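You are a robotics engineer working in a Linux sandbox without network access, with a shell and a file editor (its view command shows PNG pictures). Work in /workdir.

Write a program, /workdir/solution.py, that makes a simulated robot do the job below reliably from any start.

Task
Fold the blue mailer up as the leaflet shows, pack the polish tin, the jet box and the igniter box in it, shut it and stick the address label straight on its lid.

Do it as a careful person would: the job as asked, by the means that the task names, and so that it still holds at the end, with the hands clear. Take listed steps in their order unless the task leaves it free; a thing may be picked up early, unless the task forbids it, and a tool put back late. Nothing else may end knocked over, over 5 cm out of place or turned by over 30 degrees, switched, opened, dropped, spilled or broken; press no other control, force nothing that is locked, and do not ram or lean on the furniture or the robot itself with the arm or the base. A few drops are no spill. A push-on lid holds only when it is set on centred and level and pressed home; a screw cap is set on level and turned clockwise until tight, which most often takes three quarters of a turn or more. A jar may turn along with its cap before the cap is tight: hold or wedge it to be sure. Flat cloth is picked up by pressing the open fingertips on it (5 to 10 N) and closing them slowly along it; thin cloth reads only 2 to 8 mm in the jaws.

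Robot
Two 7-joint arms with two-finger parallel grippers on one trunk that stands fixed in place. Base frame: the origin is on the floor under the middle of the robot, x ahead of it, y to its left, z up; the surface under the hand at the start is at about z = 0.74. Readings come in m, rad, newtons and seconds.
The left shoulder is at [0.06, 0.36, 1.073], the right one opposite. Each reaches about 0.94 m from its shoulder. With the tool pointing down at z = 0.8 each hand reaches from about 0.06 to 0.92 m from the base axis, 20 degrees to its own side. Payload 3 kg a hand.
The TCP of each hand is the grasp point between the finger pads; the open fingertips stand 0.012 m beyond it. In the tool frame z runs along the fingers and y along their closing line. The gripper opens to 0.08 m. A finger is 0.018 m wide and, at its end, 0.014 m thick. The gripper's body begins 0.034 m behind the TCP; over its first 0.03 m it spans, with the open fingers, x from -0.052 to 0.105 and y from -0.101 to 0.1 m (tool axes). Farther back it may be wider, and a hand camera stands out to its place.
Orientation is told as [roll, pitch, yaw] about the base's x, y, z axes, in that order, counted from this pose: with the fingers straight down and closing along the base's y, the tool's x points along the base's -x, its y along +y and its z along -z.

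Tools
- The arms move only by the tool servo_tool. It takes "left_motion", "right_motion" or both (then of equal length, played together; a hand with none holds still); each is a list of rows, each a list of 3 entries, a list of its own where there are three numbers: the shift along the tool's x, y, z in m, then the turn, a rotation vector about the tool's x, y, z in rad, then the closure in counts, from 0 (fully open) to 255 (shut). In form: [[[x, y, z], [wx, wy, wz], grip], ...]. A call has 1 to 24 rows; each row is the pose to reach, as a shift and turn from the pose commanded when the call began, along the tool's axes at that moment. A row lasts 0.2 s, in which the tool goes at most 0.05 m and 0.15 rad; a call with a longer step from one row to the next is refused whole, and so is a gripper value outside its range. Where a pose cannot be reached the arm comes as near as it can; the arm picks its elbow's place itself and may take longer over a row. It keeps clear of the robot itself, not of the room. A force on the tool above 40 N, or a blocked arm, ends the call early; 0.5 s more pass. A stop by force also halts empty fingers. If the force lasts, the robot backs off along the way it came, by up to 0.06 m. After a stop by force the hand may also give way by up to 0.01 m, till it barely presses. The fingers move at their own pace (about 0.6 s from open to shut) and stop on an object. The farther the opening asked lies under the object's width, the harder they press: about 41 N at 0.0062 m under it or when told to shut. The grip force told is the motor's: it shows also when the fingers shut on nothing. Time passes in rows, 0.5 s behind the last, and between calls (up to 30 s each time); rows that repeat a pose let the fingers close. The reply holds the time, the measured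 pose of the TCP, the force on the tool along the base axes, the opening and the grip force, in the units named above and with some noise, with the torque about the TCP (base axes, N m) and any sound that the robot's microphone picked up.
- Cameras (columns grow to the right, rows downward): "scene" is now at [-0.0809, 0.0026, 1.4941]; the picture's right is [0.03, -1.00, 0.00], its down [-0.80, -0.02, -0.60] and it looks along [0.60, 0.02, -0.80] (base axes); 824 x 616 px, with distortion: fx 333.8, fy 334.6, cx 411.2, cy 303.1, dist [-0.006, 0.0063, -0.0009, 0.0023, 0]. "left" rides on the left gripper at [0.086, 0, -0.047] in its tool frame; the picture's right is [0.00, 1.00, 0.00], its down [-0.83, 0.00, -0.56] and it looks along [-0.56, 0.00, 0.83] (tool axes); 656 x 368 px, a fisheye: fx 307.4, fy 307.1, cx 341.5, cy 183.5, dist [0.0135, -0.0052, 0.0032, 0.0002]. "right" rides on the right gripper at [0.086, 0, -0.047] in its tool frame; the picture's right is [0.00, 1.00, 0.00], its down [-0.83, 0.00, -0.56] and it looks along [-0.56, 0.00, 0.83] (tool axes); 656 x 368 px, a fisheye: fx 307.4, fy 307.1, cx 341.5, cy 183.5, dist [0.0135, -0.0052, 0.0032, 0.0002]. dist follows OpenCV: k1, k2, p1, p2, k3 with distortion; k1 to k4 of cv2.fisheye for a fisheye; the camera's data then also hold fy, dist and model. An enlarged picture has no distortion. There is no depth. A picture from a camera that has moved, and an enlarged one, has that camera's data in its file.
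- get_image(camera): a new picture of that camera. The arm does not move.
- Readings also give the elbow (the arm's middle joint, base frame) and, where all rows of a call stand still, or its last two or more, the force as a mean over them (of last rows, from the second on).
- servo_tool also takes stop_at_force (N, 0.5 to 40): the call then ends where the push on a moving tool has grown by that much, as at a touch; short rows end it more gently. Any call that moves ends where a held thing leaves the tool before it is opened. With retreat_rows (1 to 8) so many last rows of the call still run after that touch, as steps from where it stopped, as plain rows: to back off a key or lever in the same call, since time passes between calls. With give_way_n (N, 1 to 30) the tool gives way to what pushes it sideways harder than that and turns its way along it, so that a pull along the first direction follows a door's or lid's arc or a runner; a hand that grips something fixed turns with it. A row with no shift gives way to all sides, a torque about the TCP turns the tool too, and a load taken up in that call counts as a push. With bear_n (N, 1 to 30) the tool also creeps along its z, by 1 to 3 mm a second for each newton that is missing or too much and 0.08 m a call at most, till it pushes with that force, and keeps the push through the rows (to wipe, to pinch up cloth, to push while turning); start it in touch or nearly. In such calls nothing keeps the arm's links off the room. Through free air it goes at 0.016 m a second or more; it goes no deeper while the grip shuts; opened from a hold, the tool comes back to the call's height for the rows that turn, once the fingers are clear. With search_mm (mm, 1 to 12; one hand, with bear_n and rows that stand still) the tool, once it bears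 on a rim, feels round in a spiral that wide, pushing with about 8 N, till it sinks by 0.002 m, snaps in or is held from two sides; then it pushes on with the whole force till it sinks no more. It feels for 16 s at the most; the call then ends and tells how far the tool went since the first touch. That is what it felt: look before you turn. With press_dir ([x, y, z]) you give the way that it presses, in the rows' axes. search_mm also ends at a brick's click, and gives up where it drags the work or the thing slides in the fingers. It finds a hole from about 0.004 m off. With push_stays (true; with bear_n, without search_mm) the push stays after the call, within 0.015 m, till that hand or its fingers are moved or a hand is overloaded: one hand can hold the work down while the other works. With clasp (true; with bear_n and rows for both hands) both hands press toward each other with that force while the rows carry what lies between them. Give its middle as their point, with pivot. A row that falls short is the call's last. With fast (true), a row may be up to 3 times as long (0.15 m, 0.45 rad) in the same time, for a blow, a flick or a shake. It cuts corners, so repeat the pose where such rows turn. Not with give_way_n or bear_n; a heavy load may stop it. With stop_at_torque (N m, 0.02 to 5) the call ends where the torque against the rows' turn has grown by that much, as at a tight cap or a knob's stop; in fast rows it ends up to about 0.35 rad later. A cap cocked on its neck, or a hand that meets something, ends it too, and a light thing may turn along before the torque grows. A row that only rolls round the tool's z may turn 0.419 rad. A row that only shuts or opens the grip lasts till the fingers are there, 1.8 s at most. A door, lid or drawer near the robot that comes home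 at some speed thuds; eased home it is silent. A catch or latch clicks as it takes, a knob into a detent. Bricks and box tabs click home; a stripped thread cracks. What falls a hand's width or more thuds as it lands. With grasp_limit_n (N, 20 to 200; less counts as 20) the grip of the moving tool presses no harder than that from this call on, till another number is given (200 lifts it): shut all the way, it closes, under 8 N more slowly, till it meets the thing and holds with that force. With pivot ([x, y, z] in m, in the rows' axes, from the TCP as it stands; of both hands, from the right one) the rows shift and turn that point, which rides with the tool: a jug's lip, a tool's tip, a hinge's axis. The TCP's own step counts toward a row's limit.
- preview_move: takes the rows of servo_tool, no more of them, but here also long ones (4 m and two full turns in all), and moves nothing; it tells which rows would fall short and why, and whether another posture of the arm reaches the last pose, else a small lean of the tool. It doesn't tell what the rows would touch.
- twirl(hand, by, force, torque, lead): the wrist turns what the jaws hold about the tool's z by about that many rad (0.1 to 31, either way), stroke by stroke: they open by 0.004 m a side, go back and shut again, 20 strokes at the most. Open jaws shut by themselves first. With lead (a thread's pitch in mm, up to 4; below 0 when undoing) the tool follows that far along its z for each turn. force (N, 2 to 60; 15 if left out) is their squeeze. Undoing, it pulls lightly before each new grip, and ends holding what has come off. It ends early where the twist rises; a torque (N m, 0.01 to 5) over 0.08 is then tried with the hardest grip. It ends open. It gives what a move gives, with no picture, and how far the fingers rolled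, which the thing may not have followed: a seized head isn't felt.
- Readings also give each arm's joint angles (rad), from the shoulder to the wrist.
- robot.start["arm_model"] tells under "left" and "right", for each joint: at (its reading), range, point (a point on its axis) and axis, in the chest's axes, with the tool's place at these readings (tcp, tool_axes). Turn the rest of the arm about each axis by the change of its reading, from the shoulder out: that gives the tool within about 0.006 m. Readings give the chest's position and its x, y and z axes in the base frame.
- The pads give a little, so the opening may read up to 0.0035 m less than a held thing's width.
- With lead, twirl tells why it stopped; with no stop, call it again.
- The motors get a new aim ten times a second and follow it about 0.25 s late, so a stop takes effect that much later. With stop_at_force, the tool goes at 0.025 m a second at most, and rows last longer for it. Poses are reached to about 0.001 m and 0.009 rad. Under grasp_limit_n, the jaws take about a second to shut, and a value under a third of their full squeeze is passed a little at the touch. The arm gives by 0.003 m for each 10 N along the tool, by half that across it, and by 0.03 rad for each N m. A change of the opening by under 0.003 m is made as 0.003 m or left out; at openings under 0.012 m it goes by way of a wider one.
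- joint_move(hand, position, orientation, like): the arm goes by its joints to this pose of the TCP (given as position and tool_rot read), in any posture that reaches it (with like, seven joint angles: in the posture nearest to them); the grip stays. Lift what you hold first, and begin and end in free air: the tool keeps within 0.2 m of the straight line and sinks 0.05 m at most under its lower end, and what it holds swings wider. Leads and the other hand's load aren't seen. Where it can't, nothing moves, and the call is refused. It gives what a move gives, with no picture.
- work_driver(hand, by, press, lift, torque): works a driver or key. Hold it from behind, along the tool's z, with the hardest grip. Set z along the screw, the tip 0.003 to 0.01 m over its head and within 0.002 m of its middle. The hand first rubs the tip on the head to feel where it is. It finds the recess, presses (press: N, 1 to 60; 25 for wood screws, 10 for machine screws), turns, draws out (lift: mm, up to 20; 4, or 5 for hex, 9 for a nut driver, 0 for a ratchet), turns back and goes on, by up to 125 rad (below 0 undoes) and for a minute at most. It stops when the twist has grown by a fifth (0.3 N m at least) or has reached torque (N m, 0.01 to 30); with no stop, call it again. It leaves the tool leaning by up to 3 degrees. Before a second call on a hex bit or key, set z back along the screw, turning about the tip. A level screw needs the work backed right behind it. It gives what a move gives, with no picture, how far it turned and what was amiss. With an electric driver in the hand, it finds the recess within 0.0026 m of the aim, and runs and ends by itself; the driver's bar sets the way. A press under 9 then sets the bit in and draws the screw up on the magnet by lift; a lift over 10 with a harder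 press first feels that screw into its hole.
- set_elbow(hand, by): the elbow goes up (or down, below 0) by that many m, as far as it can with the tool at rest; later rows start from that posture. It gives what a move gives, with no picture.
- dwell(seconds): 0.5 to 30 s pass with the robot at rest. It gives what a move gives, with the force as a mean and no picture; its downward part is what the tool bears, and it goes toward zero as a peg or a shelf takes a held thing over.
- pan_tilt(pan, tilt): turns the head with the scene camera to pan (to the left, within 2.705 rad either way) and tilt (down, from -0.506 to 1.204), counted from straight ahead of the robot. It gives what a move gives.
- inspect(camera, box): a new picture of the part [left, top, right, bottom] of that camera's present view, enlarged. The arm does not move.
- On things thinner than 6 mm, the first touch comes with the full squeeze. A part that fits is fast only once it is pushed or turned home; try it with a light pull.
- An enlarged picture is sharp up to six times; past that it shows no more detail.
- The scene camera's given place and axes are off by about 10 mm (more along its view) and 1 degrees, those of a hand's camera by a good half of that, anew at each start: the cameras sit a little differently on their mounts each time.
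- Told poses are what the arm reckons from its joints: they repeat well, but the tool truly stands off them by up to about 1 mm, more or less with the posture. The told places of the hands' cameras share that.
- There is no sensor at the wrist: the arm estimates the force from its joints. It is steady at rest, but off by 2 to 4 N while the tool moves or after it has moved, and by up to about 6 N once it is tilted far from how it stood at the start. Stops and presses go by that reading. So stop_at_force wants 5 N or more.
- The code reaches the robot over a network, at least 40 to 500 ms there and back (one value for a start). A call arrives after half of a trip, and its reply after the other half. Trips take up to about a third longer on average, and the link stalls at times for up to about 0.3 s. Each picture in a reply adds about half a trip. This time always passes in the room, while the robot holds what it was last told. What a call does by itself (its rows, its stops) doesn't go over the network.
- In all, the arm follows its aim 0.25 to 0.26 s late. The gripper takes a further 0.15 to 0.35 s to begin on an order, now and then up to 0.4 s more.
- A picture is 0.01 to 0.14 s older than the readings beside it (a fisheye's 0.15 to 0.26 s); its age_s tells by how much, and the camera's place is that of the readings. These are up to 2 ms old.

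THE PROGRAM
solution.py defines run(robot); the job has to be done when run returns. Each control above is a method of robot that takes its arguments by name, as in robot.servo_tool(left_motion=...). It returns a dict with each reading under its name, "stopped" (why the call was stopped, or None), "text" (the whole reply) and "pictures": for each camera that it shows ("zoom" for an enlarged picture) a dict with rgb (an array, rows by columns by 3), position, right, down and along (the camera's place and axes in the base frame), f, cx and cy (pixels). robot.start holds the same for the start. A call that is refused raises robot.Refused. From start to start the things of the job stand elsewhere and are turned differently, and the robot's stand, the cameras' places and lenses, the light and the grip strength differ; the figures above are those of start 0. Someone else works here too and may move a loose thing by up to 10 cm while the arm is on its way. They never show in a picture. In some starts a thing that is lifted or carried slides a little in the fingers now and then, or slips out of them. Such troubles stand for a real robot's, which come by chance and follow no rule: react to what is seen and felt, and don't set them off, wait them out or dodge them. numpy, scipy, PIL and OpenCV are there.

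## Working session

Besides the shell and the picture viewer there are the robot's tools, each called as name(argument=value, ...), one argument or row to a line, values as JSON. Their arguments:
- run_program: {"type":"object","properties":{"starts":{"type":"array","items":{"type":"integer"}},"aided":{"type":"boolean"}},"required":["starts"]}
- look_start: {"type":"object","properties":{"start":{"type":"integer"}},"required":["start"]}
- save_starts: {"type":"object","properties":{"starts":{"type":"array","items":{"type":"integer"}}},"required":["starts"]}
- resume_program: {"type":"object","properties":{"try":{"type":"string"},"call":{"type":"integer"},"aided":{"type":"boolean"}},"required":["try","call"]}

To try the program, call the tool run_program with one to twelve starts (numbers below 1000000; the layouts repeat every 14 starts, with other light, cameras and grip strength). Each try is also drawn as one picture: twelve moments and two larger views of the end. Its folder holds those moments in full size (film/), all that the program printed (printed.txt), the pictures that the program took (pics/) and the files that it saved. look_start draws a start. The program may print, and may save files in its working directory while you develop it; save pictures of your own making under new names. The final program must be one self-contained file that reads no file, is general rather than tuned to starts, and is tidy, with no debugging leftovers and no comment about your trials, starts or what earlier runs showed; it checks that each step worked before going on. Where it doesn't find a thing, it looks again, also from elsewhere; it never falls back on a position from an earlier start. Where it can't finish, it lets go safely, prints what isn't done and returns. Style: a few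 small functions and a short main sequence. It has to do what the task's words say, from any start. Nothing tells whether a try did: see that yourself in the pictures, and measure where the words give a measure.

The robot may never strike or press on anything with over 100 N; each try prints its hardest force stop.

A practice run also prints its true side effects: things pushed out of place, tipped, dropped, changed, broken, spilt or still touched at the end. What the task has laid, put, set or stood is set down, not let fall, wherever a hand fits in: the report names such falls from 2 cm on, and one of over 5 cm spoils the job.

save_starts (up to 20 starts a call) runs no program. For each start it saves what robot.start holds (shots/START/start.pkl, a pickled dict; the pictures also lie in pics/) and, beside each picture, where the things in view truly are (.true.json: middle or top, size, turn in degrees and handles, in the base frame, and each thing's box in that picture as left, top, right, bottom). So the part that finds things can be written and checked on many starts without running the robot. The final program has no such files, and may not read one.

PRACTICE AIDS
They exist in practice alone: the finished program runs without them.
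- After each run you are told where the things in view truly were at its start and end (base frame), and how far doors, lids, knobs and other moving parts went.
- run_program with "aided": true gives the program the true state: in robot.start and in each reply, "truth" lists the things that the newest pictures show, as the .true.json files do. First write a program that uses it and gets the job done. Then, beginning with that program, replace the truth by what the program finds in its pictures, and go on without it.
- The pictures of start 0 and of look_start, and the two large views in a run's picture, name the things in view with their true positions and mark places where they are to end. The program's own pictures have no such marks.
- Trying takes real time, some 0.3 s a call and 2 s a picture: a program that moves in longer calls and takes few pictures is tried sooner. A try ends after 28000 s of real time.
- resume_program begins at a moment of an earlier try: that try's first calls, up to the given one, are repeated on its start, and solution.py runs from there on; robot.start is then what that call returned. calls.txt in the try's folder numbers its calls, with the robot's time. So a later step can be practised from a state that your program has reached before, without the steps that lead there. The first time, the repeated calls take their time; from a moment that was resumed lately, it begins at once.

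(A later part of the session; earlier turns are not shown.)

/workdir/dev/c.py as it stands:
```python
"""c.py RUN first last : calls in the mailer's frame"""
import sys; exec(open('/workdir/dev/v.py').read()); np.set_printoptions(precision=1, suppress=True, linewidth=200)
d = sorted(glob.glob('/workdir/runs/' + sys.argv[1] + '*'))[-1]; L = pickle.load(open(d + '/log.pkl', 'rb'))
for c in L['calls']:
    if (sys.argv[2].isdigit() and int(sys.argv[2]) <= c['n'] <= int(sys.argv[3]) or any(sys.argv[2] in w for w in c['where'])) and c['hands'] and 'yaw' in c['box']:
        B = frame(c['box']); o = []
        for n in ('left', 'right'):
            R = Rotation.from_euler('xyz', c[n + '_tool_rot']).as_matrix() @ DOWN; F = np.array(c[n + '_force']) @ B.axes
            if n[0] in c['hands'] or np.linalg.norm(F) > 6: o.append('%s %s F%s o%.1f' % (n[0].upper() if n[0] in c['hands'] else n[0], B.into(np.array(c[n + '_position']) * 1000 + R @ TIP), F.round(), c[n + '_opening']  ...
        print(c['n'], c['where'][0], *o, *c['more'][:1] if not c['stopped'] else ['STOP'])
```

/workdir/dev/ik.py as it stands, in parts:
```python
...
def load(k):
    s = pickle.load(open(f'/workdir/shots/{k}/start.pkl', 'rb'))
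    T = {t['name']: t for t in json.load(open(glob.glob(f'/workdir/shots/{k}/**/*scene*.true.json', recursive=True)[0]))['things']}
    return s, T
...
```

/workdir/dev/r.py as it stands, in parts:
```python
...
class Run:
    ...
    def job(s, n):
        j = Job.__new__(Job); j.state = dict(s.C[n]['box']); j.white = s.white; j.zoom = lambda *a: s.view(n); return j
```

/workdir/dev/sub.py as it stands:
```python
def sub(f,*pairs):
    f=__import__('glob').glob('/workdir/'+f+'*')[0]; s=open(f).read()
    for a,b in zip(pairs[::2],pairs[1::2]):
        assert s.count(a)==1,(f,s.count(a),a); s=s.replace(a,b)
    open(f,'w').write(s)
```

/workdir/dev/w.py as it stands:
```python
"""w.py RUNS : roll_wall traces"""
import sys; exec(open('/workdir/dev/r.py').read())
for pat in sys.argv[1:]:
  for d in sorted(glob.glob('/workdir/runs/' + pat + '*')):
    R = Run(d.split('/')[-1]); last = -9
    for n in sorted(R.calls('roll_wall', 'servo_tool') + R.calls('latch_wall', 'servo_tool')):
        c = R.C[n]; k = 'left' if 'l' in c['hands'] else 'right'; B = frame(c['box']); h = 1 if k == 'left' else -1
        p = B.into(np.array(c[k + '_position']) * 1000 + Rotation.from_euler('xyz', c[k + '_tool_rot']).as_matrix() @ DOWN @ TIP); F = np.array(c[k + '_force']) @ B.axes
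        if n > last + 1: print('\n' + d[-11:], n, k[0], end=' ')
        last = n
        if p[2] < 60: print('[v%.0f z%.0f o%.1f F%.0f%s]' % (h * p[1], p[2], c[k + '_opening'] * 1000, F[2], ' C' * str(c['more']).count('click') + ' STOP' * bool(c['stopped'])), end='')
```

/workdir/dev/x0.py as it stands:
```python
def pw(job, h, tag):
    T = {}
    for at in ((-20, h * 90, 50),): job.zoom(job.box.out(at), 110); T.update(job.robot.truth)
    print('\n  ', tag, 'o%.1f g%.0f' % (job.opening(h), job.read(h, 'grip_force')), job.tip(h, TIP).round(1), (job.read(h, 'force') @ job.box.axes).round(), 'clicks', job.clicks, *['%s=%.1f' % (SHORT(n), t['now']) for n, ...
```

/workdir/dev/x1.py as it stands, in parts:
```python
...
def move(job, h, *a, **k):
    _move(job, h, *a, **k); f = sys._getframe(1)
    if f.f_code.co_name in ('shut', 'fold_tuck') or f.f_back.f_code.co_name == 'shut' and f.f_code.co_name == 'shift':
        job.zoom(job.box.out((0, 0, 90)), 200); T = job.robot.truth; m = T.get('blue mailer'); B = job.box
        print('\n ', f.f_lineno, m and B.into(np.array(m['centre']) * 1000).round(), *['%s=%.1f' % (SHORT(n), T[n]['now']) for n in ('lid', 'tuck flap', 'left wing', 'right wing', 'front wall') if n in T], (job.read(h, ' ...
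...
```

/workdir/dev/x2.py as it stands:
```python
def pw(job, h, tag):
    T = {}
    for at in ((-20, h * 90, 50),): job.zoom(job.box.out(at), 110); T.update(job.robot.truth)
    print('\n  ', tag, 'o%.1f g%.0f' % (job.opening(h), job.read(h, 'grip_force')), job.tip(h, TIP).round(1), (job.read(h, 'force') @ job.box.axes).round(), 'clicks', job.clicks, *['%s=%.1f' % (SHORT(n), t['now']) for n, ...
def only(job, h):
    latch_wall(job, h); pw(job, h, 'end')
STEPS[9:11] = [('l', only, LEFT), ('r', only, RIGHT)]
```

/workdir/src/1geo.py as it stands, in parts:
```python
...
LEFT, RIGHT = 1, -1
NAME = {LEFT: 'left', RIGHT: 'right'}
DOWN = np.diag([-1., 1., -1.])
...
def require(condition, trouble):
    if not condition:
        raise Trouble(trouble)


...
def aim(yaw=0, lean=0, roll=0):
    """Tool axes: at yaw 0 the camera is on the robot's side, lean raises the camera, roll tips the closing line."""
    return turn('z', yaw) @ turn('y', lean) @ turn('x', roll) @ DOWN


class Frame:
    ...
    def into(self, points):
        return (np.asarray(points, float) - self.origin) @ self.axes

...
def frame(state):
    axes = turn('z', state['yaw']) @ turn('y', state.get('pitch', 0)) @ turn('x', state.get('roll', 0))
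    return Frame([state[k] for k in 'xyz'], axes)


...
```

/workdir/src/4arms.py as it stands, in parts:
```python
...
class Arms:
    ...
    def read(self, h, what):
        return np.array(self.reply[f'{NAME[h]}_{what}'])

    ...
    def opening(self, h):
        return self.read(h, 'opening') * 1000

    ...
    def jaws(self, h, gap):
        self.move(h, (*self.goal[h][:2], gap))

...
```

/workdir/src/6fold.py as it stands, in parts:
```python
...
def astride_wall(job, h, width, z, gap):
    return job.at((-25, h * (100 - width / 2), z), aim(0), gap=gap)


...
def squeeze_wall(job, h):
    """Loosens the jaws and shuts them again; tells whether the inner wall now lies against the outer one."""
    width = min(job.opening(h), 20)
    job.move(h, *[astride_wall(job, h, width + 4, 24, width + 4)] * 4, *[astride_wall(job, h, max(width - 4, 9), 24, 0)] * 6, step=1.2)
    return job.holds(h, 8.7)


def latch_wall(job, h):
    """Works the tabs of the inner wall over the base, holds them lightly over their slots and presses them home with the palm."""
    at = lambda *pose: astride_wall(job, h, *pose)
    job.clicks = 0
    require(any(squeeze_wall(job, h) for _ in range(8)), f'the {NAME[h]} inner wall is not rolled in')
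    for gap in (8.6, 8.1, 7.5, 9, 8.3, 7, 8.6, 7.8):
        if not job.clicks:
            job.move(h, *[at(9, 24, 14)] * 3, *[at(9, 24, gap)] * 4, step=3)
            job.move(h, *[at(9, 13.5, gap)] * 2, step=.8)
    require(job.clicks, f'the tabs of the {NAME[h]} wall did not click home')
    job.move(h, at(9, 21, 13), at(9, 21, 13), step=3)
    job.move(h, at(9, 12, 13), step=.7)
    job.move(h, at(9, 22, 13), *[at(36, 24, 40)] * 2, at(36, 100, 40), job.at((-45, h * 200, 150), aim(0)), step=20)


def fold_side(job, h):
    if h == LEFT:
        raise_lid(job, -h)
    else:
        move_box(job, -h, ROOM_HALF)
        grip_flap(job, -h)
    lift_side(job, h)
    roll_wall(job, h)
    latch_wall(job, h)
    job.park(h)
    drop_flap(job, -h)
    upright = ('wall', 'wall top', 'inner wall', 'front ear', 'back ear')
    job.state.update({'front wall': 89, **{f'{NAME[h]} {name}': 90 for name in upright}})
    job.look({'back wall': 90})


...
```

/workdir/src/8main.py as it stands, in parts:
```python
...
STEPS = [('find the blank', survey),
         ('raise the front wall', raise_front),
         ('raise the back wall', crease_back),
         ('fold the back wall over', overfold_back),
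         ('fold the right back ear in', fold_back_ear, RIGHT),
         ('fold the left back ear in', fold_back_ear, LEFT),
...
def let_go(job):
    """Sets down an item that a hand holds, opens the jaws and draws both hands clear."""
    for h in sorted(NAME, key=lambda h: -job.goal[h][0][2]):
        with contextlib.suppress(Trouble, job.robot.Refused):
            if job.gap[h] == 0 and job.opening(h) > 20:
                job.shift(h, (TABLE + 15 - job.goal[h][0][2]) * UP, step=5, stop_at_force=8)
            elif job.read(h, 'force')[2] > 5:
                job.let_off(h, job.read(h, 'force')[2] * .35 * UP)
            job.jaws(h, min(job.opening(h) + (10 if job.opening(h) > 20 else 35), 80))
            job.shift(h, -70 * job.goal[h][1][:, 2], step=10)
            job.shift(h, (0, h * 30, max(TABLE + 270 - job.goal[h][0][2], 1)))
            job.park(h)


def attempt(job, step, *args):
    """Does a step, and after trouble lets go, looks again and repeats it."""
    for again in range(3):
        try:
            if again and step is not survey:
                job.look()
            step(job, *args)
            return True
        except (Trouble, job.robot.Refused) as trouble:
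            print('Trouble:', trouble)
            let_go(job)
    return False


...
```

```bash
cd /workdir; python3 dev/w.py 107; python3 dev/c.py 099_start23 10 50 | cut -c1-150
```

```text
107_start23 195 l [v93 z27 o9.0 F8][v95 z25 o9.0 F3][v95 z25 o9.0 F29][v93 z22 o14.4 F3 STOP]10 park:410 L [-76.8 398.4 307.8] F[ 1. -0. -1.] o80.0
11 view_from_above:484 R [  22.1 -202.7  260.5] F[-1. -0.  0.] o80.0
13 view_from_above:484 R [ 41.9  -7.1 200.1] F[ 1. -0. -1.] o80.0
15 view_from_above:484 R [104.9 -84.9 260.5] F[-1.  0. -0.] o80.0
17 park:410 R [ -76.7 -381.1  307.1] F[-1. -2.  1.] o80.0
19 hold_base:563 L [ 55.6  99.7 120.2] F[-0.  1.  0.] o80.0
21 hold:557 L [55.6 71.7 10.7] F[ 1. -0.  1.] o80.0
22 hold:558 L [55.6 71.5  6.3] F[-2.  1.  8.] o80.0
23 press:402 L [55.7 71.5  6.1] F[-6.  2. 20.] o80.0
24 raise_front:595 l [55.8 71.4  6.1] F[-6.  1. 21.] o80.0 R [-145.7  -28.7   10.4] F[-0.  2.  1.] o0.0
25 raise_front:596 l [55.8 71.4  6.1] F[-5.  1. 20.] o80.0 R [-145.5  -30.1    3.9] F[-0. -1.  1.] o0.0
26 raise_front:599 l [55.8 71.4  6.1] F[-5.  2. 20.] o80.0 R [-144.8  -30.     2.2] F[-1. -0.  0.] o0.0
27 raise_front:600 l [55.8 71.4  6.1] F[-5.  1. 20.] o80.0 R [-144.7  -29.5   -0.3] F[ 0. -1.  6.] o0.0
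28 raise_front:602 l [55.8 71.4  6.1] F[-5.  2. 20.] o80.0 R [-144.6  -30.     1.3] F[-0. -0.  1.] o0.0
29 raise_front:603 l [57.9 71.9  6.1] F[-1.  0. 19.] o80.0 R [-134.4  -30.4    0.8] F[-10.  -2.   4.] o0.0
30 raise_front:605 l [57.9 71.9  6.1] F[-0.  0. 18.] o80.0 R [-134.1  -30.    -0.3] F[-14.  -3.  14.] o0.0
31 raise_front:607 R [-132.9  -30.8    0.6] F[-1.  0.  1.] o0.0 STOP
32 let_go:1101 L [58.2 72.4  6.4] F[ 1. -0.  0.] o80.0
33 let_go:1102 L [57.7 98.7 70.7] F[ 1. -0. -2.] o80.0
34 let_go:1103 L [ 56.2 128.8 258.3] F[ 0.  1. -2.] o80.0
35 park:410 L [-96.4 383.3 307.2] F[-1. -1. -2.] o80.0
36 let_go:1101 R [-133.1  -30.3    0.4] F[-1.  0.  2.] o35.1
37 let_go:1102 R [-132.4  -30.7   69.6] F[-0.  0.  1.] o35.1
38 let_go:1103 R [-131.2  -60.4  257.3] F[-1.  1. -0.] o35.1
39 park:410 R [ -57.5 -397.4  306.7] F[-2.  1.  0.] o35.1
40 park:410 L [-96.6 383.  306.9] F[-1. -1. -1.] o80.0 R [ -57.6 -397.1  306.8] F[-2.  1.  0.] o35.1
42 hold_base:563 L [ 55.  100.6 119.4] F[-0.  0.  0.] o80.0
44 hold:557 L [55.3 71.3  9.7] F[-1. -0.  2.] o80.0
45 hold:558 L [55.2 71.5  6.5] F[-2.  0.  9.] o80.0
46 press:402 L [55.3 71.5  6.3] F[-6.  1. 20.] o80.0
47 raise_front:595 l [55.4 71.4  6.3] F[-6.  1. 20.] o80.0 R [-145.5  -30.2    8.8] F[-0.  1.  1.] o0.0
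48 raise_front:596 l [55.4 71.4  6.3] F[-6.  1. 20.] o80.0 R [-145.3  -29.3    3.7] F[ 0.  1. -0.] o0.0
49 raise_front:599 l [55.4 71.4  6.3] F[-6.  1. 20.] o80.0 R [-144.4  -29.6    1.9] F[-1.  1.  0.] o0.0
50 raise_front:600 l [55.5 71.4  6.3] F[-5.  1. 19.] o80.0 R [-144.6  -29.8   -0.5] F[-2. -1.  8.] o0.0
57 let_off:405 L [55.  71.6 15.6] F[ 1. -0. -1.] o80.0
58 leave:578 L [ 55.5  71.4 125.4] F[ 1.  1. -2.] o80.0
59 park:410 L [-108.7  383.4  309.4] F[ 1. -2.  1.] o80.0 R [ -91.8 -396.1  306.9] F[-1. -1.  2.] o0.0
85 park:410 L [-26.4 393.3 307.5] F[-0. -1.  0.] o0.0 R [ -54.  -387.6  306.7] F[-2.  1.  0.] o39.8
100 park:410 L [-34.6 393.4 308.8] F[ 1.  0. -0.] o79.6 R [ -58.9 -386.5  306.8] F[-1. -0.  1.] o80.0
114 park:410 L [-32.7 393.3 308. ] F[-1. -1. -0.] o79.6 R [ -58.8 -386.5  307.2] F[0. 1. 1.] o47.2
129 park:410 L [-33.  392.4 308.4] F[-1. -2. -1.] o47.2 R [ -60.7 -387.7  308.3] F[-1.  1.  1.] o70.2
138 overfold_front:710 L [-30.1  73.5  41.6] F[-4. -3.  4.] o0.0 r [ -12.5 -161.1    4.3] F[-3.  0. 22.] o70.2
144 park:410 L [-33.5 393.  307.8] F[ 0. -2. -0.] o0.0 R [ -59.3 -388.8  307.7] F[-0.  2.  0.] o70.2
158 park:410 L [-41.9 393.8 308.1] F[-0. -1. -2.] o79.6 R [ -56.8 -386.3  308.2] F[-0.  1.  0.] o70.2
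174 park:410 L [-43.7 394.  307.1] F[-0. -0. -1.] o79.6 R [ -57.1 -388.5  308. ] F[-0.  1.  1.] o80.0
225 let_off:405 l [-24.6  94.3  21.7] F[-6.  2. 21.] o12.9 R [ 60.5 -48.4 206.6] F[0. 2. 1.] o2.7
226 let_go:1101 l [-24.5  94.3  21.7] F[-6.  2. 20.] o12.9 R [ 60.2 -48.4 206.8] F[-0.  1.  0.] o37.4
227 let_go:1102 l [-24.4  94.4  21.7] F[-5.  2. 20.] o12.9 R [ 60.8 -77.9 269.6] F[ 0. -1.  1.] o37.4
228 let_go:1103 l [-24.4  94.5  21.7] F[-4.  2. 20.] o12.9 R [  60.2 -107.7  271. ] F[-0.  1.  2.] o37.4
229 park:410 l [-24.2  94.5  21.7] F[-3.  1. 19.] o12.9 R [ -59.5 -385.6  308.9] F[-0.  1.  1.] o37.4
230 let_off:405 L [-24.6  95.2  21.9] F[ 2. -1.  3.] o12.9
231 let_go:1101 L [-25.1  95.2  21.9] F[ 0. -0.  2.] o48.0
232 let_go:1102 L [-24.7  95.8  90.5] F[-1. -0. -2.] o48.0
233 let_go:1103 L [-24.7 126.  256.6] F[ 1. -1. -1.] o48.0
234 park:410 L [-41.8 392.2 307.9] F[-0. -0. -1.] o48.0
236 park:410 L [-41.9 392.5 307.9] F[ 0. -1.  1.] o48.0 R [ -59.5 -385.6  309. ] F[-1. -0. -1.] o37.4
247 let_go:1101 l [  7.4 196.9   0.4] F[-4.  2. 24.] o79.6 R [ 61.7 -47.5 206.5] F[2. 1. 2.] o35.1
248 let_go:1102 l [  7.4 196.9   0.4] F[-4.  2. 24.] o79.6 R [ 62.  -77.2 270.6] F[0. 0. 1.] o35.1
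249 let_go:1103 l [  7.4 196.9   0.4] F[-4.  3. 24.] o79.6 R [  61.1 -107.2  271.5] F[-0.  0.  1.] o35.1
250 park:410 l [  7.4 196.9   0.4] F[-4.  2. 24.] o79.6 R [ -65.1 -384.   309.5] F[-0. -1.  2.] o35.1
251 let_off:405 L [  6.1 196.9   0.2] F[ 1. -1.  4.] o80.0
252 let_go:1101 L [  5.6 196.9   0.3] F[ 0. -1.  2.] o80.0
253 let_go:1102 L [  5.4 197.5  68.6] F[ 1. -0. -2.] o80.0
254 let_go:1103 L [  6.3 227.  256.4] F[-0. -2. -1.] o80.0
255 park:410 L [-54.  394.6 307. ] F[-1. -2. -0.] o80.0
256 park:410 L [-53.9 394.5 306.8] F[-0. -1. -0.] o80.0 R [ -65.7 -385.4  308.9] F[-1.  0.  1.] o35.1
261 let_go:1101 R [-168.9 -290.9  309.1] F[-0. -0.  1.] o44.9
262 let_go:1102 R [-168.9 -290.4  379.1] F[-0. -1.  1.] o44.9
263 let_go:1103 R [-175.4 -319.5  379.8] F[ 1.  1. -0.] o44.9
264 park:410 R [-168.8 -290.7  308.1] F[-3.  0. -0.] o44.9
265 let_go:1101 L [  4.3 199.1  67.3] F[-0.  1.  4.] o80.0
266 let_go:1102 L [  4.9 198.8 135.6] F[-1. -1. -1.] o80.0
267 let_go:1103 L [ 11.7 227.7 256.9] F[-1. -1. -2.] o80.0
268 park:410 L [ 14.  465.8 307.7] F[-0. -2. -0.] o80.0
```

```bash
cd /workdir; python3 - <<'E'
exec(open('/workdir/dev/r.py').read())
R=Run('107_start23')
for n,c in R.C.items():
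    if c['name']=='servo_tool': print(n,c['left_opening'],c['left_grip_force'],np.round(c['left_force']))
E
cat dev/x0.py > dev/x2.py; cat >> dev/x2.py <<'E'
def only(job, h):
    at = lambda *pose: astride_wall(job, h, *pose)
    squeeze_wall(job, h)
    for g in (9.4, 9.2, 9.0, 8.8, 9.1, 8.9, 9.3, 9.0, 8.6, 8.3):
        job.move(h, *[at(9, 25, 14)] * 3, step=3)
        job.move(h, *[at(9, 25, g)] * 4); pw(job, h, 'gap %.1f' % g)
STEPS[9:11] = [('l', only, LEFT), ('r', only, RIGHT)]
E
./build resume=099_start23:9 call=194 upto=9 extra=dev/x2.py
```

```text
195 0.009 43.7 [-2.  3.  8.]
196 0.009 43.5 [ 0. -2.  3.]
197 0.009 43.7 [-8.  4. 29.]
198 0.0144 1.8 [-0. -2.  3.]
resume 099_start23 call 194
```

resume_program(
  try="099_start23",
  call=194,
  aided=true,
)

```text
start 23: the program ran to its end; ended at 454 s after 32 calls; force stops 0; side effects: kit box flap is still touched; kit box left side is still touched; kit box left inner is still touched; picture: runs/108_start23/film.png
truly, at the start (base frame, m): blue mailer middle [0.528, 0.004, 0.741], turned -93.0 degrees; polish tin middle [0.679, 0.363, 0.757], turned -76.0 degrees; blue mailer inside top [0.532, 0.004, 0.743], turned -93.0 degrees; jet box middle [0.482, 0.276, 0.755], turned -127.0 degrees; igniter box middle [0.601, 0.343, 0.757], turned -80.0 degrees; address label middle [0.58, -0.412, 0.815], turned -75.0 degrees; blue mailer right outer wall middle [0.521, -0.126, 0.741], turned to 0.0 degrees (shut 90.0, open 0.0); blue mailer right wall top middle [0.519, -0.161, 0.741], turned to 0.0 degrees (shut 90.0, open 0.0); blue mailer right back ear middle [0.613, -0.123, 0.741], turned to 0.0 degrees (shut 90.0, open 0.0); blue mailer left inner wall middle [0.538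, 0.203, 0.741], turned to 0.0 degrees (shut 90.0, open 0.0); blue mailer right inner wall middle [0.518, -0.195, 0.741], turned to 0.0 degrees (shut 90.0, open 0.0); blue mailer left wall top middle [0.536, 0.168, 0.741], turned to 0.0 degrees (shut 90.0, open 0.0); blue mailer right front ear middle [0.43, -0.114, 0.741], turned to -0.0 degrees (shut 90.0, open 0.0); blue mailer back wall middle [0.621, -0.001, 0.741], turned to -0.0 degrees (shut 90.0, open 0.0); spares board middle [0.609, 0.345, 0.744], turned -76.0 degrees; blue mailer left outer wall middle [0.534, 0.134, 0.741], turned to 0.0 degrees (shut 90.0, open 0.0)
truly, at the end (base frame, m): blue mailer middle [0.503, -0.002, 0.742], turned -89.0 degrees; polish tin middle [0.679, 0.363, 0.757], turned -76.0 degrees; blue mailer inside top [0.507, -0.002, 0.743], turned -89.0 degrees; jet box middle [0.482, 0.276, 0.755], turned -127.0 degrees; igniter box middle [0.601, 0.343, 0.757], turned -80.0 degrees; address label middle [0.58, -0.412, 0.815], turned -75.0 degrees; blue mailer left front ear middle [0.464, 0.093, 0.774], turned to 89.6 degrees (shut 90.0, open 0.0); blue mailer left inner wall middle [0.501, 0.09, 0.776], turned to 109.5 degrees (shut 90.0, open 0.0); blue mailer left outer wall middle [0.501, 0.096, 0.773], turned to 89.9 degrees (shut 90.0, open 0.0); blue mailer left wall top middle [0.501, 0.093, 0.806], turned to 70.6 degrees (shut 90.0, open 0.0); blue mailer tuck flap middle [0.564, -0.001, 0.952], turned to -1.8 degrees (shut 90.0, open 0.0); blue mailer front wall middle [0.438, -0.003, 0.773], turned to 85.2 degrees (shut 90.0, open 0.0); blue mailer lid middle [0.566, -0.001, 0.864], turned to 6.0 degrees (shut 90.0, open 0.0); blue mailer right lid wing middle [0.568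, -0.111, 0.865], turned to 0.1 degrees (shut 90.0, open 0.0); blue mailer left lid wing middle [0.564, 0.11, 0.865], turned to 0.5 degrees (shut 90.0, open 0.0); blue mailer back wall middle [0.566, -0.001, 0.773], turned to 86.1 degrees (shut 90.0, open 0.0)
truly, parts that move: blue mailer right outer wall turns from 90 (shut) to 0 (open) degrees: 0 at the start, 0 to 0 on the way, 0 at the end; blue mailer right wall top turns from 90 (shut) to 0 (open) degrees: 0 at the start, 0 to 0 on the way, 0 at the end; blue mailer right back ear turns from 90 (shut) to 0 (open) degrees: 0 at the start, 0 to 0 on the way, 0 at the end; blue mailer left inner wall turns from 90 (shut) to 0 (open) degrees: 0 at the start, 0 to 111.1 on the way, 109.5 at the end; blue mailer right inner wall turns from 90 (shut) to 0 (open) degrees: 0 at the start, 0 to 0 on the way, 0 at the end; blue mailer left wall top turns from 90 (shut) to 0 (open) degrees: 0 at the start, 0 to 93.3 on the way, 70.6 at the end; blue mailer right front ear turns from 90 (shut) to 0 (open) degrees: -0 at the start, -0 to -0 on the way, -0 at the end; blue mailer back wall turns from 90 (shut) to 0 (open) degrees: -0 at the start, -0 to 86.1 on the way, 86.1 at the end
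 #9@194
   gap 9.4 o10.5 g6 [-24.8  95.5  25.4] [0. 0. 1.] clicks 0 LIW=108.6 LW=89.8 LWT=69.5
   gap 9.2 o10.1 g6 [-25.   95.1  25.4] [-2.  1.  1.] clicks 0 LIW=109.6 LW=90.3 LWT=68.8
   gap 9.0 o9.7 g5 [-24.2  95.5  25.5] [-1.  3.  1.] clicks 0 LIW=110.0 LW=90.1 LWT=68.9
   gap 8.8 o9.4 g4 [-24.2  95.9  25.2] [-0.  2.  1.] clicks 0 LIW=110.1 LW=90.0 LWT=70.0
   gap 9.1 o9.4 g3 [-24.8  95.4  25.3] [0. 3. 0.] clicks 0 LIW=109.5 LW=90.0 LWT=70.5
   gap 8.9 o9.4 g3 [-25.1  95.2  25.4] [0. 2. 0.] clicks 0 LIW=109.9 LW=90.2 LWT=70.0
   gap 9.3 o9.7 g5 [-24.8  94.9  24.8] [-0.  0.  1.] clicks 0 LIW=109.7 LW=89.9 LWT=69.2
   gap 9.0 o9.0 g43 [-25.1  95.6  24.9] [-1. -1. -1.] clicks 0 LIW=110.9 LW=90.0 LWT=69.1
   gap 8.6 o9.4 g5 [-25.   95.5  24.9] [-1. -1. -2.] clicks 0 LIW=110.3 LW=90.0 LWT=69.7
   gap 8.3 o9.0 g27 [-24.6  95.8  25.1] [ 0. -1. -1.] clicks 0 LIW=109.5 LW=89.9 LWT=70.6The mailer is folded, packed, shut and labelled.
```

```bash
cd /workdir; python3 - <<'E'
s=open('src/6fold.py').read()
a=s.index('def latch_wall'); b=s.index('def fold_side')
s=s[:a]+'''def latch_wall(job, h):
    """Works the tabs of the inner wall over the base, holds them over their slots and presses them home with the palm."""
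    at = lambda *pose: astride_wall(job, h, *pose)
    job.clicks = 0
    require(any(squeeze_wall(job, h) for _ in range(8)), f'the {NAME[h]} inner wall is not rolled in')
    for z, gap in ((24, 9), (24, 8.8), (19.5, 0)) * 5:
        with contextlib.suppress(Trouble):
            job.move(h, *[at(9, z, 14)] * 3, *[at(9, z, gap)] * 5, step=1.2)
            if gap == 0 or job.read(h, 'grip_force') < 12:
                job.move(h, at(9, 14.5, gap), *[at(9, 12.5, 13)] * 2, step=.7)
                if job.clicks:
                    break
    require(job.clicks, f'the tabs of the {NAME[h]} wall did not click home')
    job.move(h, at(9, 22, 13), *[at(36, 24, 40)] * 2, at(36, 100, 40), job.at((-45, h * 200, 150), aim(0)), step=20)


'''+s[b:]
open('src/6fold.py','w').write(s)
E
cat dev/x0.py > dev/x2.py; cat >> dev/x2.py <<'E'
def only(job, h):
    latch_wall(job, h); pw(job, h, 'end')
STEPS[9:11] = [('l', only, LEFT), ('r', only, RIGHT)]
E
./build resume=099_start23:9 call=194 upto=9 extra=dev/x2.py; sed -i 's/print(.\[v%.0f z%.0f o%.1f F%.0f%s\]. % (h \* p\[1\], p\[2\], c\[k + ._opening.\] \* 1000, F\[2\],/print("[z%.0f o%.1f g%.0f F%.0f%s]" % (p[2], c[k + "_opening"] * 1000, c[k + "_grip_force"], F[2],/' dev/w.py; tail -1 dev/w.py; python3 dev/c.py 099_start23 50 57 | cut -c1-150; python3 dev/c.py 099_start24 raise_front 0 | cut -c1-150;  python3 dev/c.py 099_start21 raise_front 0 | cut -c1-150
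```

```text
resume 099_start23 call 194
        if p[2] < 60: print("[z%.0f o%.1f g%.0f F%.0f%s]" % (p[2], c[k + "_opening"] * 1000, c[k + "_grip_force"], F[2], ' C' * str(c['more']).count('click') + ' STOP' * bool(c['stopped'])), end='')
4 view_from_above:484 L [ 22.1 201.9 260.4] F[-0. -1. -0.] o80.0
6 view_from_above:484 L [ 42.1   7.4 200.7] F[-0.  0. -1.] o80.0
8 view_from_above:484 L [105.   85.  260.5] F[-0. -1. -2.] o80.0
10 park:410 L [-76.8 398.4 307.8] F[ 1. -0. -1.] o80.0
11 view_from_above:484 R [  22.1 -202.7  260.5] F[-1. -0.  0.] o80.0
13 view_from_above:484 R [ 41.9  -7.1 200.1] F[ 1. -0. -1.] o80.0
15 view_from_above:484 R [104.9 -84.9 260.5] F[-1.  0. -0.] o80.0
17 park:410 R [ -76.7 -381.1  307.1] F[-1. -2.  1.] o80.0
50 raise_front:600 l [55.5 71.4  6.3] F[-5.  1. 19.] o80.0 R [-144.6  -29.8   -0.5] F[-2. -1.  8.] o0.0
51 raise_front:602 l [55.5 71.4  6.3] F[-5.  1. 20.] o80.0 R [-144.9  -30.     0.5] F[-1.  0.  1.] o0.0
52 raise_front:603 l [57.6 71.7  6.1] F[-2.  0. 19.] o80.0 R [-134.7  -30.9   -0.3] F[-10.  -3.   3.] o0.0
53 raise_front:605 l [57.7 71.7  6.1] F[-1.  0. 19.] o80.0 R [-134.5  -30.9   -0.3] F[-14.  -6.  14.] o0.0
54 raise_front:607 l [59.2 71.9  6. ] F[ 1.  1. 20.] o80.0 R [-92.5 -31.1  58.5] F[-8. -5.  9.] o0.0
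55 raise_front:608 l [59.2 71.9  6. ] F[ 0.  0. 20.] o80.0 R [-138.7  -30.1   59.1] F[-0.  0.  1.] o0.0
56 raise_front:609 l [59.2 71.8  6. ] F[ 1.  0. 19.] o80.0 R [-139.4  -29.8  129.3] F[-0. -1. -0.] o0.0
57 let_off:405 L [55.  71.6 15.6] F[ 1. -0. -1.] o80.0
84 crease_back:650 L [ -0.3 260.6 199.2] F[ 1.  0. -1.] o0.0 R [  -0.4 -259.7  198.9] F[-0.  2. -0.] o39.8
185 clamp_flap:741 l [  5.6 196.1   3.1] F[-7.  2. 24.] o79.6 R [ 61.  -48.2 208.1] F[-0.  2.  3.] o2.7
186 clamp_flap:742 l [  5.6 196.1   3.1] F[-7.  2. 24.] o79.6 R [ 61.1 -48.1 208. ] F[-0.  2.  9.] o2.7
246 clamp_flap:741 l [  7.4 196.9   0.4] F[-4.  2. 24.] o79.6 R [ 61.2 -47.7 206.6] F[3. 0. 2.] o0.0
20 hold_base:563 L [ 55.8  99.8 119.9] F[-1. -1. -0.] o80.0
22 hold:557 L [55.3 71.6 10. ] F[-1. -1.  0.] o80.0
23 hold:558 L [55.2 71.1  6. ] F[-2. -1.  5.] o80.0
24 press:402 L [55.3 71.1  5.8] F[-5. -1. 20.] o80.0
25 raise_front:595 l [55.4 71.1  5.8] F[-5. -1. 20.] o80.0 R [-145.7  -30.1   11.1] F[ 1. -0.  1.] o0.0
26 raise_front:596 l [55.4 71.1  5.8] F[-5. -1. 20.] o80.0 R [-145.2  -30.2    5.1] F[ 1. -0.  1.] o0.0
27 raise_front:599 l [55.4 71.1  5.8] F[-5. -1. 20.] o80.0 R [-144.7  -29.     1.8] F[ 1. -1.  0.] o0.0
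28 raise_front:600 l [55.4 71.1  5.8] F[-4. -1. 20.] o80.0 R [-145.2  -29.2    0.1] F[-1. -3.  6.] o0.0
29 raise_front:602 l [55.4 71.1  5.8] F[-4. -1. 19.] o80.0 R [-145.5  -30.     1.1] F[ 1. -0.  0.] o0.0
30 raise_front:603 l [56.6 71.7  6. ] F[-2. -2. 21.] o80.0 R [-135.4  -30.6    1.2] F[-9. -4.  4.] o0.0
31 raise_front:605 l [56.6 71.7  6. ] F[-2. -2. 21.] o80.0 R [-135.4  -30.     0.1] F[-10.  -3.  11.] o0.0
32 raise_front:607 l [57.4 71.7  5.8] F[-0. -2. 20.] o80.0 R [-92.6 -29.8  57.8] F[-4. -1.  4.] o0.0
33 raise_front:608 l [57.4 71.7  5.8] F[-0. -2. 20.] o80.0 R [-138.9  -30.7   60.7] F[ 1. -0.  1.] o0.0
34 raise_front:609 l [57.4 71.7  5.8] F[-0. -2. 21.] o80.0 R [-139.9  -31.   130.5] F[ 0. -1.  0.] o0.0
35 let_off:405 L [55.6 71.8 18. ] F[ 0. -1. -1.] o80.0
36 leave:578 L [ 54.6  72.6 127.7] F[-0. -1. -0.] o80.0
37 park:410 L [ 28.2 314.9 307.4] F[ 1. -1. -0.] o80.0 R [  36.  -465.7  307.5] F[ 0. -0.  0.] o0.0
20 hold_base:563 L [ 54.2 100.  120.3] F[-0.  1.  1.] o79.9
22 hold:557 L [55.2 71.9 10.5] F[-0.  0.  2.] o79.9
23 hold:558 L [55.4 71.8  6.8] F[-2.  1. 10.] o79.9
24 press:402 L [55.4 71.8  6.6] F[-4.  1. 18.] o79.9
25 raise_front:595 l [55.4 71.8  6.6] F[-4.  2. 20.] o79.9 R [-146.5  -30.    10.8] F[-0. -0. -0.] o0.0
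26 raise_front:596 l [55.4 71.8  6.6] F[-4.  1. 21.] o79.9 R [-146.6  -29.9    5.4] F[ 0. -1. -0.] o0.0
27 raise_front:599 l [55.5 71.8  6.6] F[-4.  1. 21.] o79.9 R [-144.3  -29.6    2.1] F[-1. -1.  1.] o0.0
28 raise_front:600 l [55.5 71.8  6.6] F[-4.  1. 20.] o79.9 R [-144.7  -30.     0.9] F[-2. -4. 11.] o0.0
29 raise_front:602 l [55.5 71.8  6.6] F[-4.  1. 21.] o79.9 R [-144.2  -29.9    1.8] F[-2. -1.  1.] o0.0
30 raise_front:603 l [57.1 72.2  6.5] F[-0.  1. 19.] o79.9 R [-133.8  -31.4    1.7] F[-9. -5.  2.] o0.0
31 raise_front:605 l [57.2 72.2  6.5] F[ 1.  1. 19.] o79.9 R [-133.4  -31.1    0.9] F[-15.  -8.  13.] o0.0
32 raise_front:607 l [58.3 72.5  6.6] F[ 3.  2. 21.] o79.9 R [-90.2 -30.2  58.6] F[-5. -4.  4.] o0.0
33 raise_front:608 l [58.3 72.5  6.6] F[ 3.  2. 21.] o79.9 R [-139.4  -30.1   61.3] F[ 1. -1. -0.] o0.0
34 raise_front:609 l [58.3 72.5  6.6] F[ 4. -0. 17.] o79.9 R [-140.4  -30.3  130.8] F[ 0. -1. -1.] o0.0
35 let_off:405 L [54.8 72.1 18.8] F[-0.  2.  1.] o79.9
36 leave:578 L [ 54.7  72.1 128.3] F[-1.  0.  2.] o79.9
37 park:410 L [  8.7 371.2 306.7] F[-1.  1.  2.] o79.9 R [   6.9 -410.6  307.9] F[-1. -1. -2.] o0.0
```

resume_program(
  try="099_start23",
  call=194,
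  aided=true,
)

```text
start 23: the program ran to its end; ended at 431 s after 7 calls; force stops 0; side effects: kit box flap is still touched; picture: runs/109_start23/film.png
truly, at the start (base frame, m): blue mailer middle [0.528, 0.004, 0.741], turned -93.0 degrees; polish tin middle [0.679, 0.363, 0.757], turned -76.0 degrees; blue mailer inside top [0.532, 0.004, 0.743], turned -93.0 degrees; jet box middle [0.482, 0.276, 0.755], turned -127.0 degrees; igniter box middle [0.601, 0.343, 0.757], turned -80.0 degrees; address label middle [0.58, -0.412, 0.815], turned -75.0 degrees; blue mailer right outer wall middle [0.521, -0.126, 0.741], turned to 0.0 degrees (shut 90.0, open 0.0); blue mailer right wall top middle [0.519, -0.161, 0.741], turned to 0.0 degrees (shut 90.0, open 0.0); blue mailer right back ear middle [0.613, -0.123, 0.741], turned to 0.0 degrees (shut 90.0, open 0.0); blue mailer left inner wall middle [0.538, 0.203, 0.741], turned to 0.0 degrees (shut 90.0, open 0.0); blue mailer right inner wall middle [0.518, -0.195, 0.741], turned to 0.0 degrees (shut 90.0, open 0.0); blue mailer left wall top middle [0.536, 0.168, 0.741], turned to 0.0 degrees (shut 90.0, open 0.0); blue mailer right front ear middle [0.43, -0.114, 0.741], turned to -0.0 degrees (shut 90.0, open 0.0); blue mailer back wall middle [0.621, -0.001, 0.741], turned to -0.0 degrees (shut 90.0, open 0.0); spares board middle [0.609, 0.345, 0.744], turned -76.0 degrees; blue mailer left outer wall middle [0.534, 0.134, 0.741], turned to 0.0 degrees (shut 90.0, open 0.0)
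truly, at the end (base frame, m): blue mailer middle [0.502, -0.002, 0.742], turned -89.0 degrees; polish tin middle [0.679, 0.363, 0.757], turned -76.0 degrees; blue mailer inside top [0.506, -0.002, 0.743], turned -89.0 degrees; jet box middle [0.482, 0.276, 0.755], turned -127.0 degrees; igniter box middle [0.601, 0.343, 0.757], turned -80.0 degrees; address label middle [0.58, -0.412, 0.815], turned -75.0 degrees; blue mailer tuck flap middle [0.564, 0.0, 0.952], turned to -0.9 degrees (shut 90.0, open 0.0); blue mailer lid middle [0.565, 0.0, 0.864], turned to 3.0 degrees (shut 90.0, open 0.0); blue mailer right lid wing middle [0.567, -0.111, 0.865], turned to 0.1 degrees (shut 90.0, open 0.0); blue mailer left lid wing middle [0.562, 0.11, 0.865], turned to 0.5 degrees (shut 90.0, open 0.0); blue mailer left wall top middle [0.5, 0.093, 0.805], turned to 86.9 degrees (shut 90.0, open 0.0); blue mailer left front ear middle [0.465, 0.093, 0.773], turned to 89.5 degrees (shut 90.0, open 0.0); blue mailer left outer wall middle [0.5, 0.097, 0.773], turned to 89.5 degrees (shut 90.0, open 0.0); blue mailer left inner wall middle [0.5, 0.09, 0.774], turned to 92.4 degrees (shut 90.0, open 0.0); blue mailer right back ear middle [0.539, -0.096, 0.773], turned to 90.1 degrees (shut 90.0, open 0.0); blue mailer back wall middle [0.564, 0.0, 0.773], turned to 88.0 degrees (shut 90.0, open 0.0)
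truly, parts that move: blue mailer right outer wall turns from 90 (shut) to 0 (open) degrees: 0 at the start, 0 to 0 on the way, 0 at the end; blue mailer right wall top turns from 90 (shut) to 0 (open) degrees: 0 at the start, 0 to 0 on the way, 0 at the end; blue mailer right back ear turns from 90 (shut) to 0 (open) degrees: 0 at the start, 0 to 90.1 on the way, 90.1 at the end; blue mailer left inner wall turns from 90 (shut) to 0 (open) degrees: 0 at the start, 0 to 111.1 on the way, 92.4 at the end; blue mailer right inner wall turns from 90 (shut) to 0 (open) degrees: 0 at the start, 0 to 0 on the way, 0 at the end; blue mailer left wall top turns from 90 (shut) to 0 (open) degrees: 0 at the start, 0 to 93.3 on the way, 86.9 at the end; blue mailer right front ear turns from 90 (shut) to 0 (open) degrees: -0 at the start, -0 to -0 on the way, -0 at the end; blue mailer back wall turns from 90 (shut) to 0 (open) degrees: -0 at the start, -0 to 88 on the way, 88 at the end
 #9@194
   end o40.6 g0 [-44.6 199.6 150.5] [-0. -2. -2.] clicks 2 LIW=92.4 LW=89.5 LWT=86.9The mailer is folded, packed, shut and labelled.
```

```bash
cd /workdir; python3 dev/w.py 109
```

```text
109_start23 195 l [z27 o9.0 g44 F9][z24 o9.0 g44 F-1 STOP][z24 o9.0 g44 F-0][z24 o9.4 g6 F-0][z20 o12.5 g0 F16 C C]
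```

```bash
cd /workdir; sed -i 's/or any(sys.argv\[2\] in w for w in c\[.where.\]))/or not sys.argv[2].isdigit() and any(sys.argv[2] in w for w in c["where"]))/' dev/c.py; python3 - <<'E'
exec(open('/workdir/dev/r.py').read())
R=Run('099_start23'); print(R.C[31]['stopped'][:100]); R=Run('109_start23'); print(R.C[196]['stopped'][:100])
for d in sorted(glob.glob('/workdir/runs/09[0289]*')):
    L=pickle.load(open(d+'/log.pkl','rb')); C=[c for c in L['calls'] if c['name']=='servo_tool' and c['where'][0].startswith('raise_front')][:8]
    if len(C)<8: continue
    k='left' if 'l' in C[0]['hands'] else 'right'; B=frame(C[0]['box']); h=1 if k=='left' else -1
    f=lambda c:'%s%s'%(B.into(np.array(c[k+'_position'])*1000+Rotation.from_euler('xyz',c[k+'_tool_rot']).as_matrix()@DOWN@(0,h*14,12))[[0,2]].round(1),(np.array(c[k+'_force'])@B.axes).round()[[0,2]])
    print(d[-11:],k[0],*[f(c) for c in C[3:8]])
E
```

```text
stopped in row 3 (left hand): the force on the tool passed its limit at 40 N (the readings are from 
stopped in row 8 (left hand): the held thing left the tool; the commanded pose is now the measured o
090_start15 l [-131.1    0.8][-1.  1.] [-121.     0.6][-9.  3.] [-120.8   -0.5][-13.  10.] [-78.7  58.3][-8.  9.] [-125.5   60. ][ 0. -0.]
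090_start18 r [-131.7    2.2][1. 1.] [-120.5    1.6][-8.  3.] [-120.4    0.6][-10.   9.] [-78.4  59.8][-6.  8.] [-124.5   60.2][0. 1.]
090_start20 r [-130.7    1.9][1. 0.] [-120.2    1.1][-8.  2.] [-119.9    1. ][-15.  13.] [-76.5  60.3][-5.  8.] [-125.6   60.2][0. 0.]
090_start22 l [-129.6   11.4][-1.  0.] [-128.4    4.6][-0.  1.] [-128.6    0.9][-1. 13.] [-128.6    1.9][-1.  1.] [-119.6    1. ][-9.  1.]
092_start15 l [-131.1   -0.2][-1.  7.] [-130.8    0.8][-1.  1.] [-120.3    0.1][-9.  2.] [-120.1   -0.4][-15.  13.] [-77.2  59. ][-8. 10.]
092_start18 r [-131.1    0.4][-0.  8.] [-130.9    1.3][1. 1.] [-120.3    1.4][-7.  2.] [-120.2    0.2][-10.  10.] [-78.4  59.3][-7.  8.]
092_start20 r [-131.6    0.7][-1.  8.] [-131.4    1.4][ 1. -0.] [-121.5    1.5][-8.  2.] [-121.2    0.5][-12.  10.] [-79.2  59.6][-6.  8.]
092_start22 l [-130.8    1.4][1. 8.] [-130.6    2.8][0. 0.] [-121.4    2.9][-12.   3.] [-121.1    1.8][-14.  11.] [-79.   60.7][-7.  8.]
098_start14 r [-131.    -0.6][1. 6.] [-131.2    0.3][2. 0.] [-120.9    0.8][-5.  3.] [-120.5   -0.6][-9. 12.] [-78.5  58.6][-7.  8.]
098_start16 l [-130.7    0.1][-3.  7.] [-131.     1.2][-2. -1.] [-121.7    1.2][-12.   3.] [-121.9   -0.2][-14.  10.] [-78.3  59.5][-8.  8.]
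098_start17 l [-131.6    0.9][-3. 10.] [-131.5    2.5][-0.  1.] [-120.3    1.9][-10.   3.] [-120.6    1. ][-13.  11.] [-77.  59.][-6.  5.]
098_start19 r [-131.6    0.9][-1. 10.] [-132.     1.3][-2. -2.] [-120.5    1.8][-10.   0.] [-120.5    0.9][-14.  13.] [-78.9  59.3][-9.  6.]
099_start21 r [-130.7    0.9][-2. 11.] [-130.2    1.7][-2.  1.] [-119.8    1.6][-9.  2.] [-119.4    0.8][-15.  13.] [-76.2  58.5][-5.  4.]
099_start23 r [-130.7   -0.4][0. 6.] [-130.6    1.2][-0.  1.] [-120.4    0.7][-10.   4.] [-120.1   -0.4][-14.  14.] [-118.9    0.4][-1.  1.]
099_start24 r [-131.2    0.1][-1.  6.] [-131.5    1.1][1. 0.] [-121.5    1.1][-9.  4.] [-121.4    0.1][-10.  11.] [-78.6  57.8][-4.  4.]
```

```bash
cd /workdir; python3 - <<'E'
exec(open('dev/sub.py').read())
sub('src/8', """            job.jaws(h, min(job.opening(h) + (10 if job.opening(h) > 20 else 35), 80))
""", """            if job.opening(h) > 1:
                job.jaws(h, min(job.opening(h) + (10 if job.opening(h) > 20 else 35), 80))
""", "for again in range(3):", "for again in range(5):")
E
./build tries
```

```text
(no output)
```

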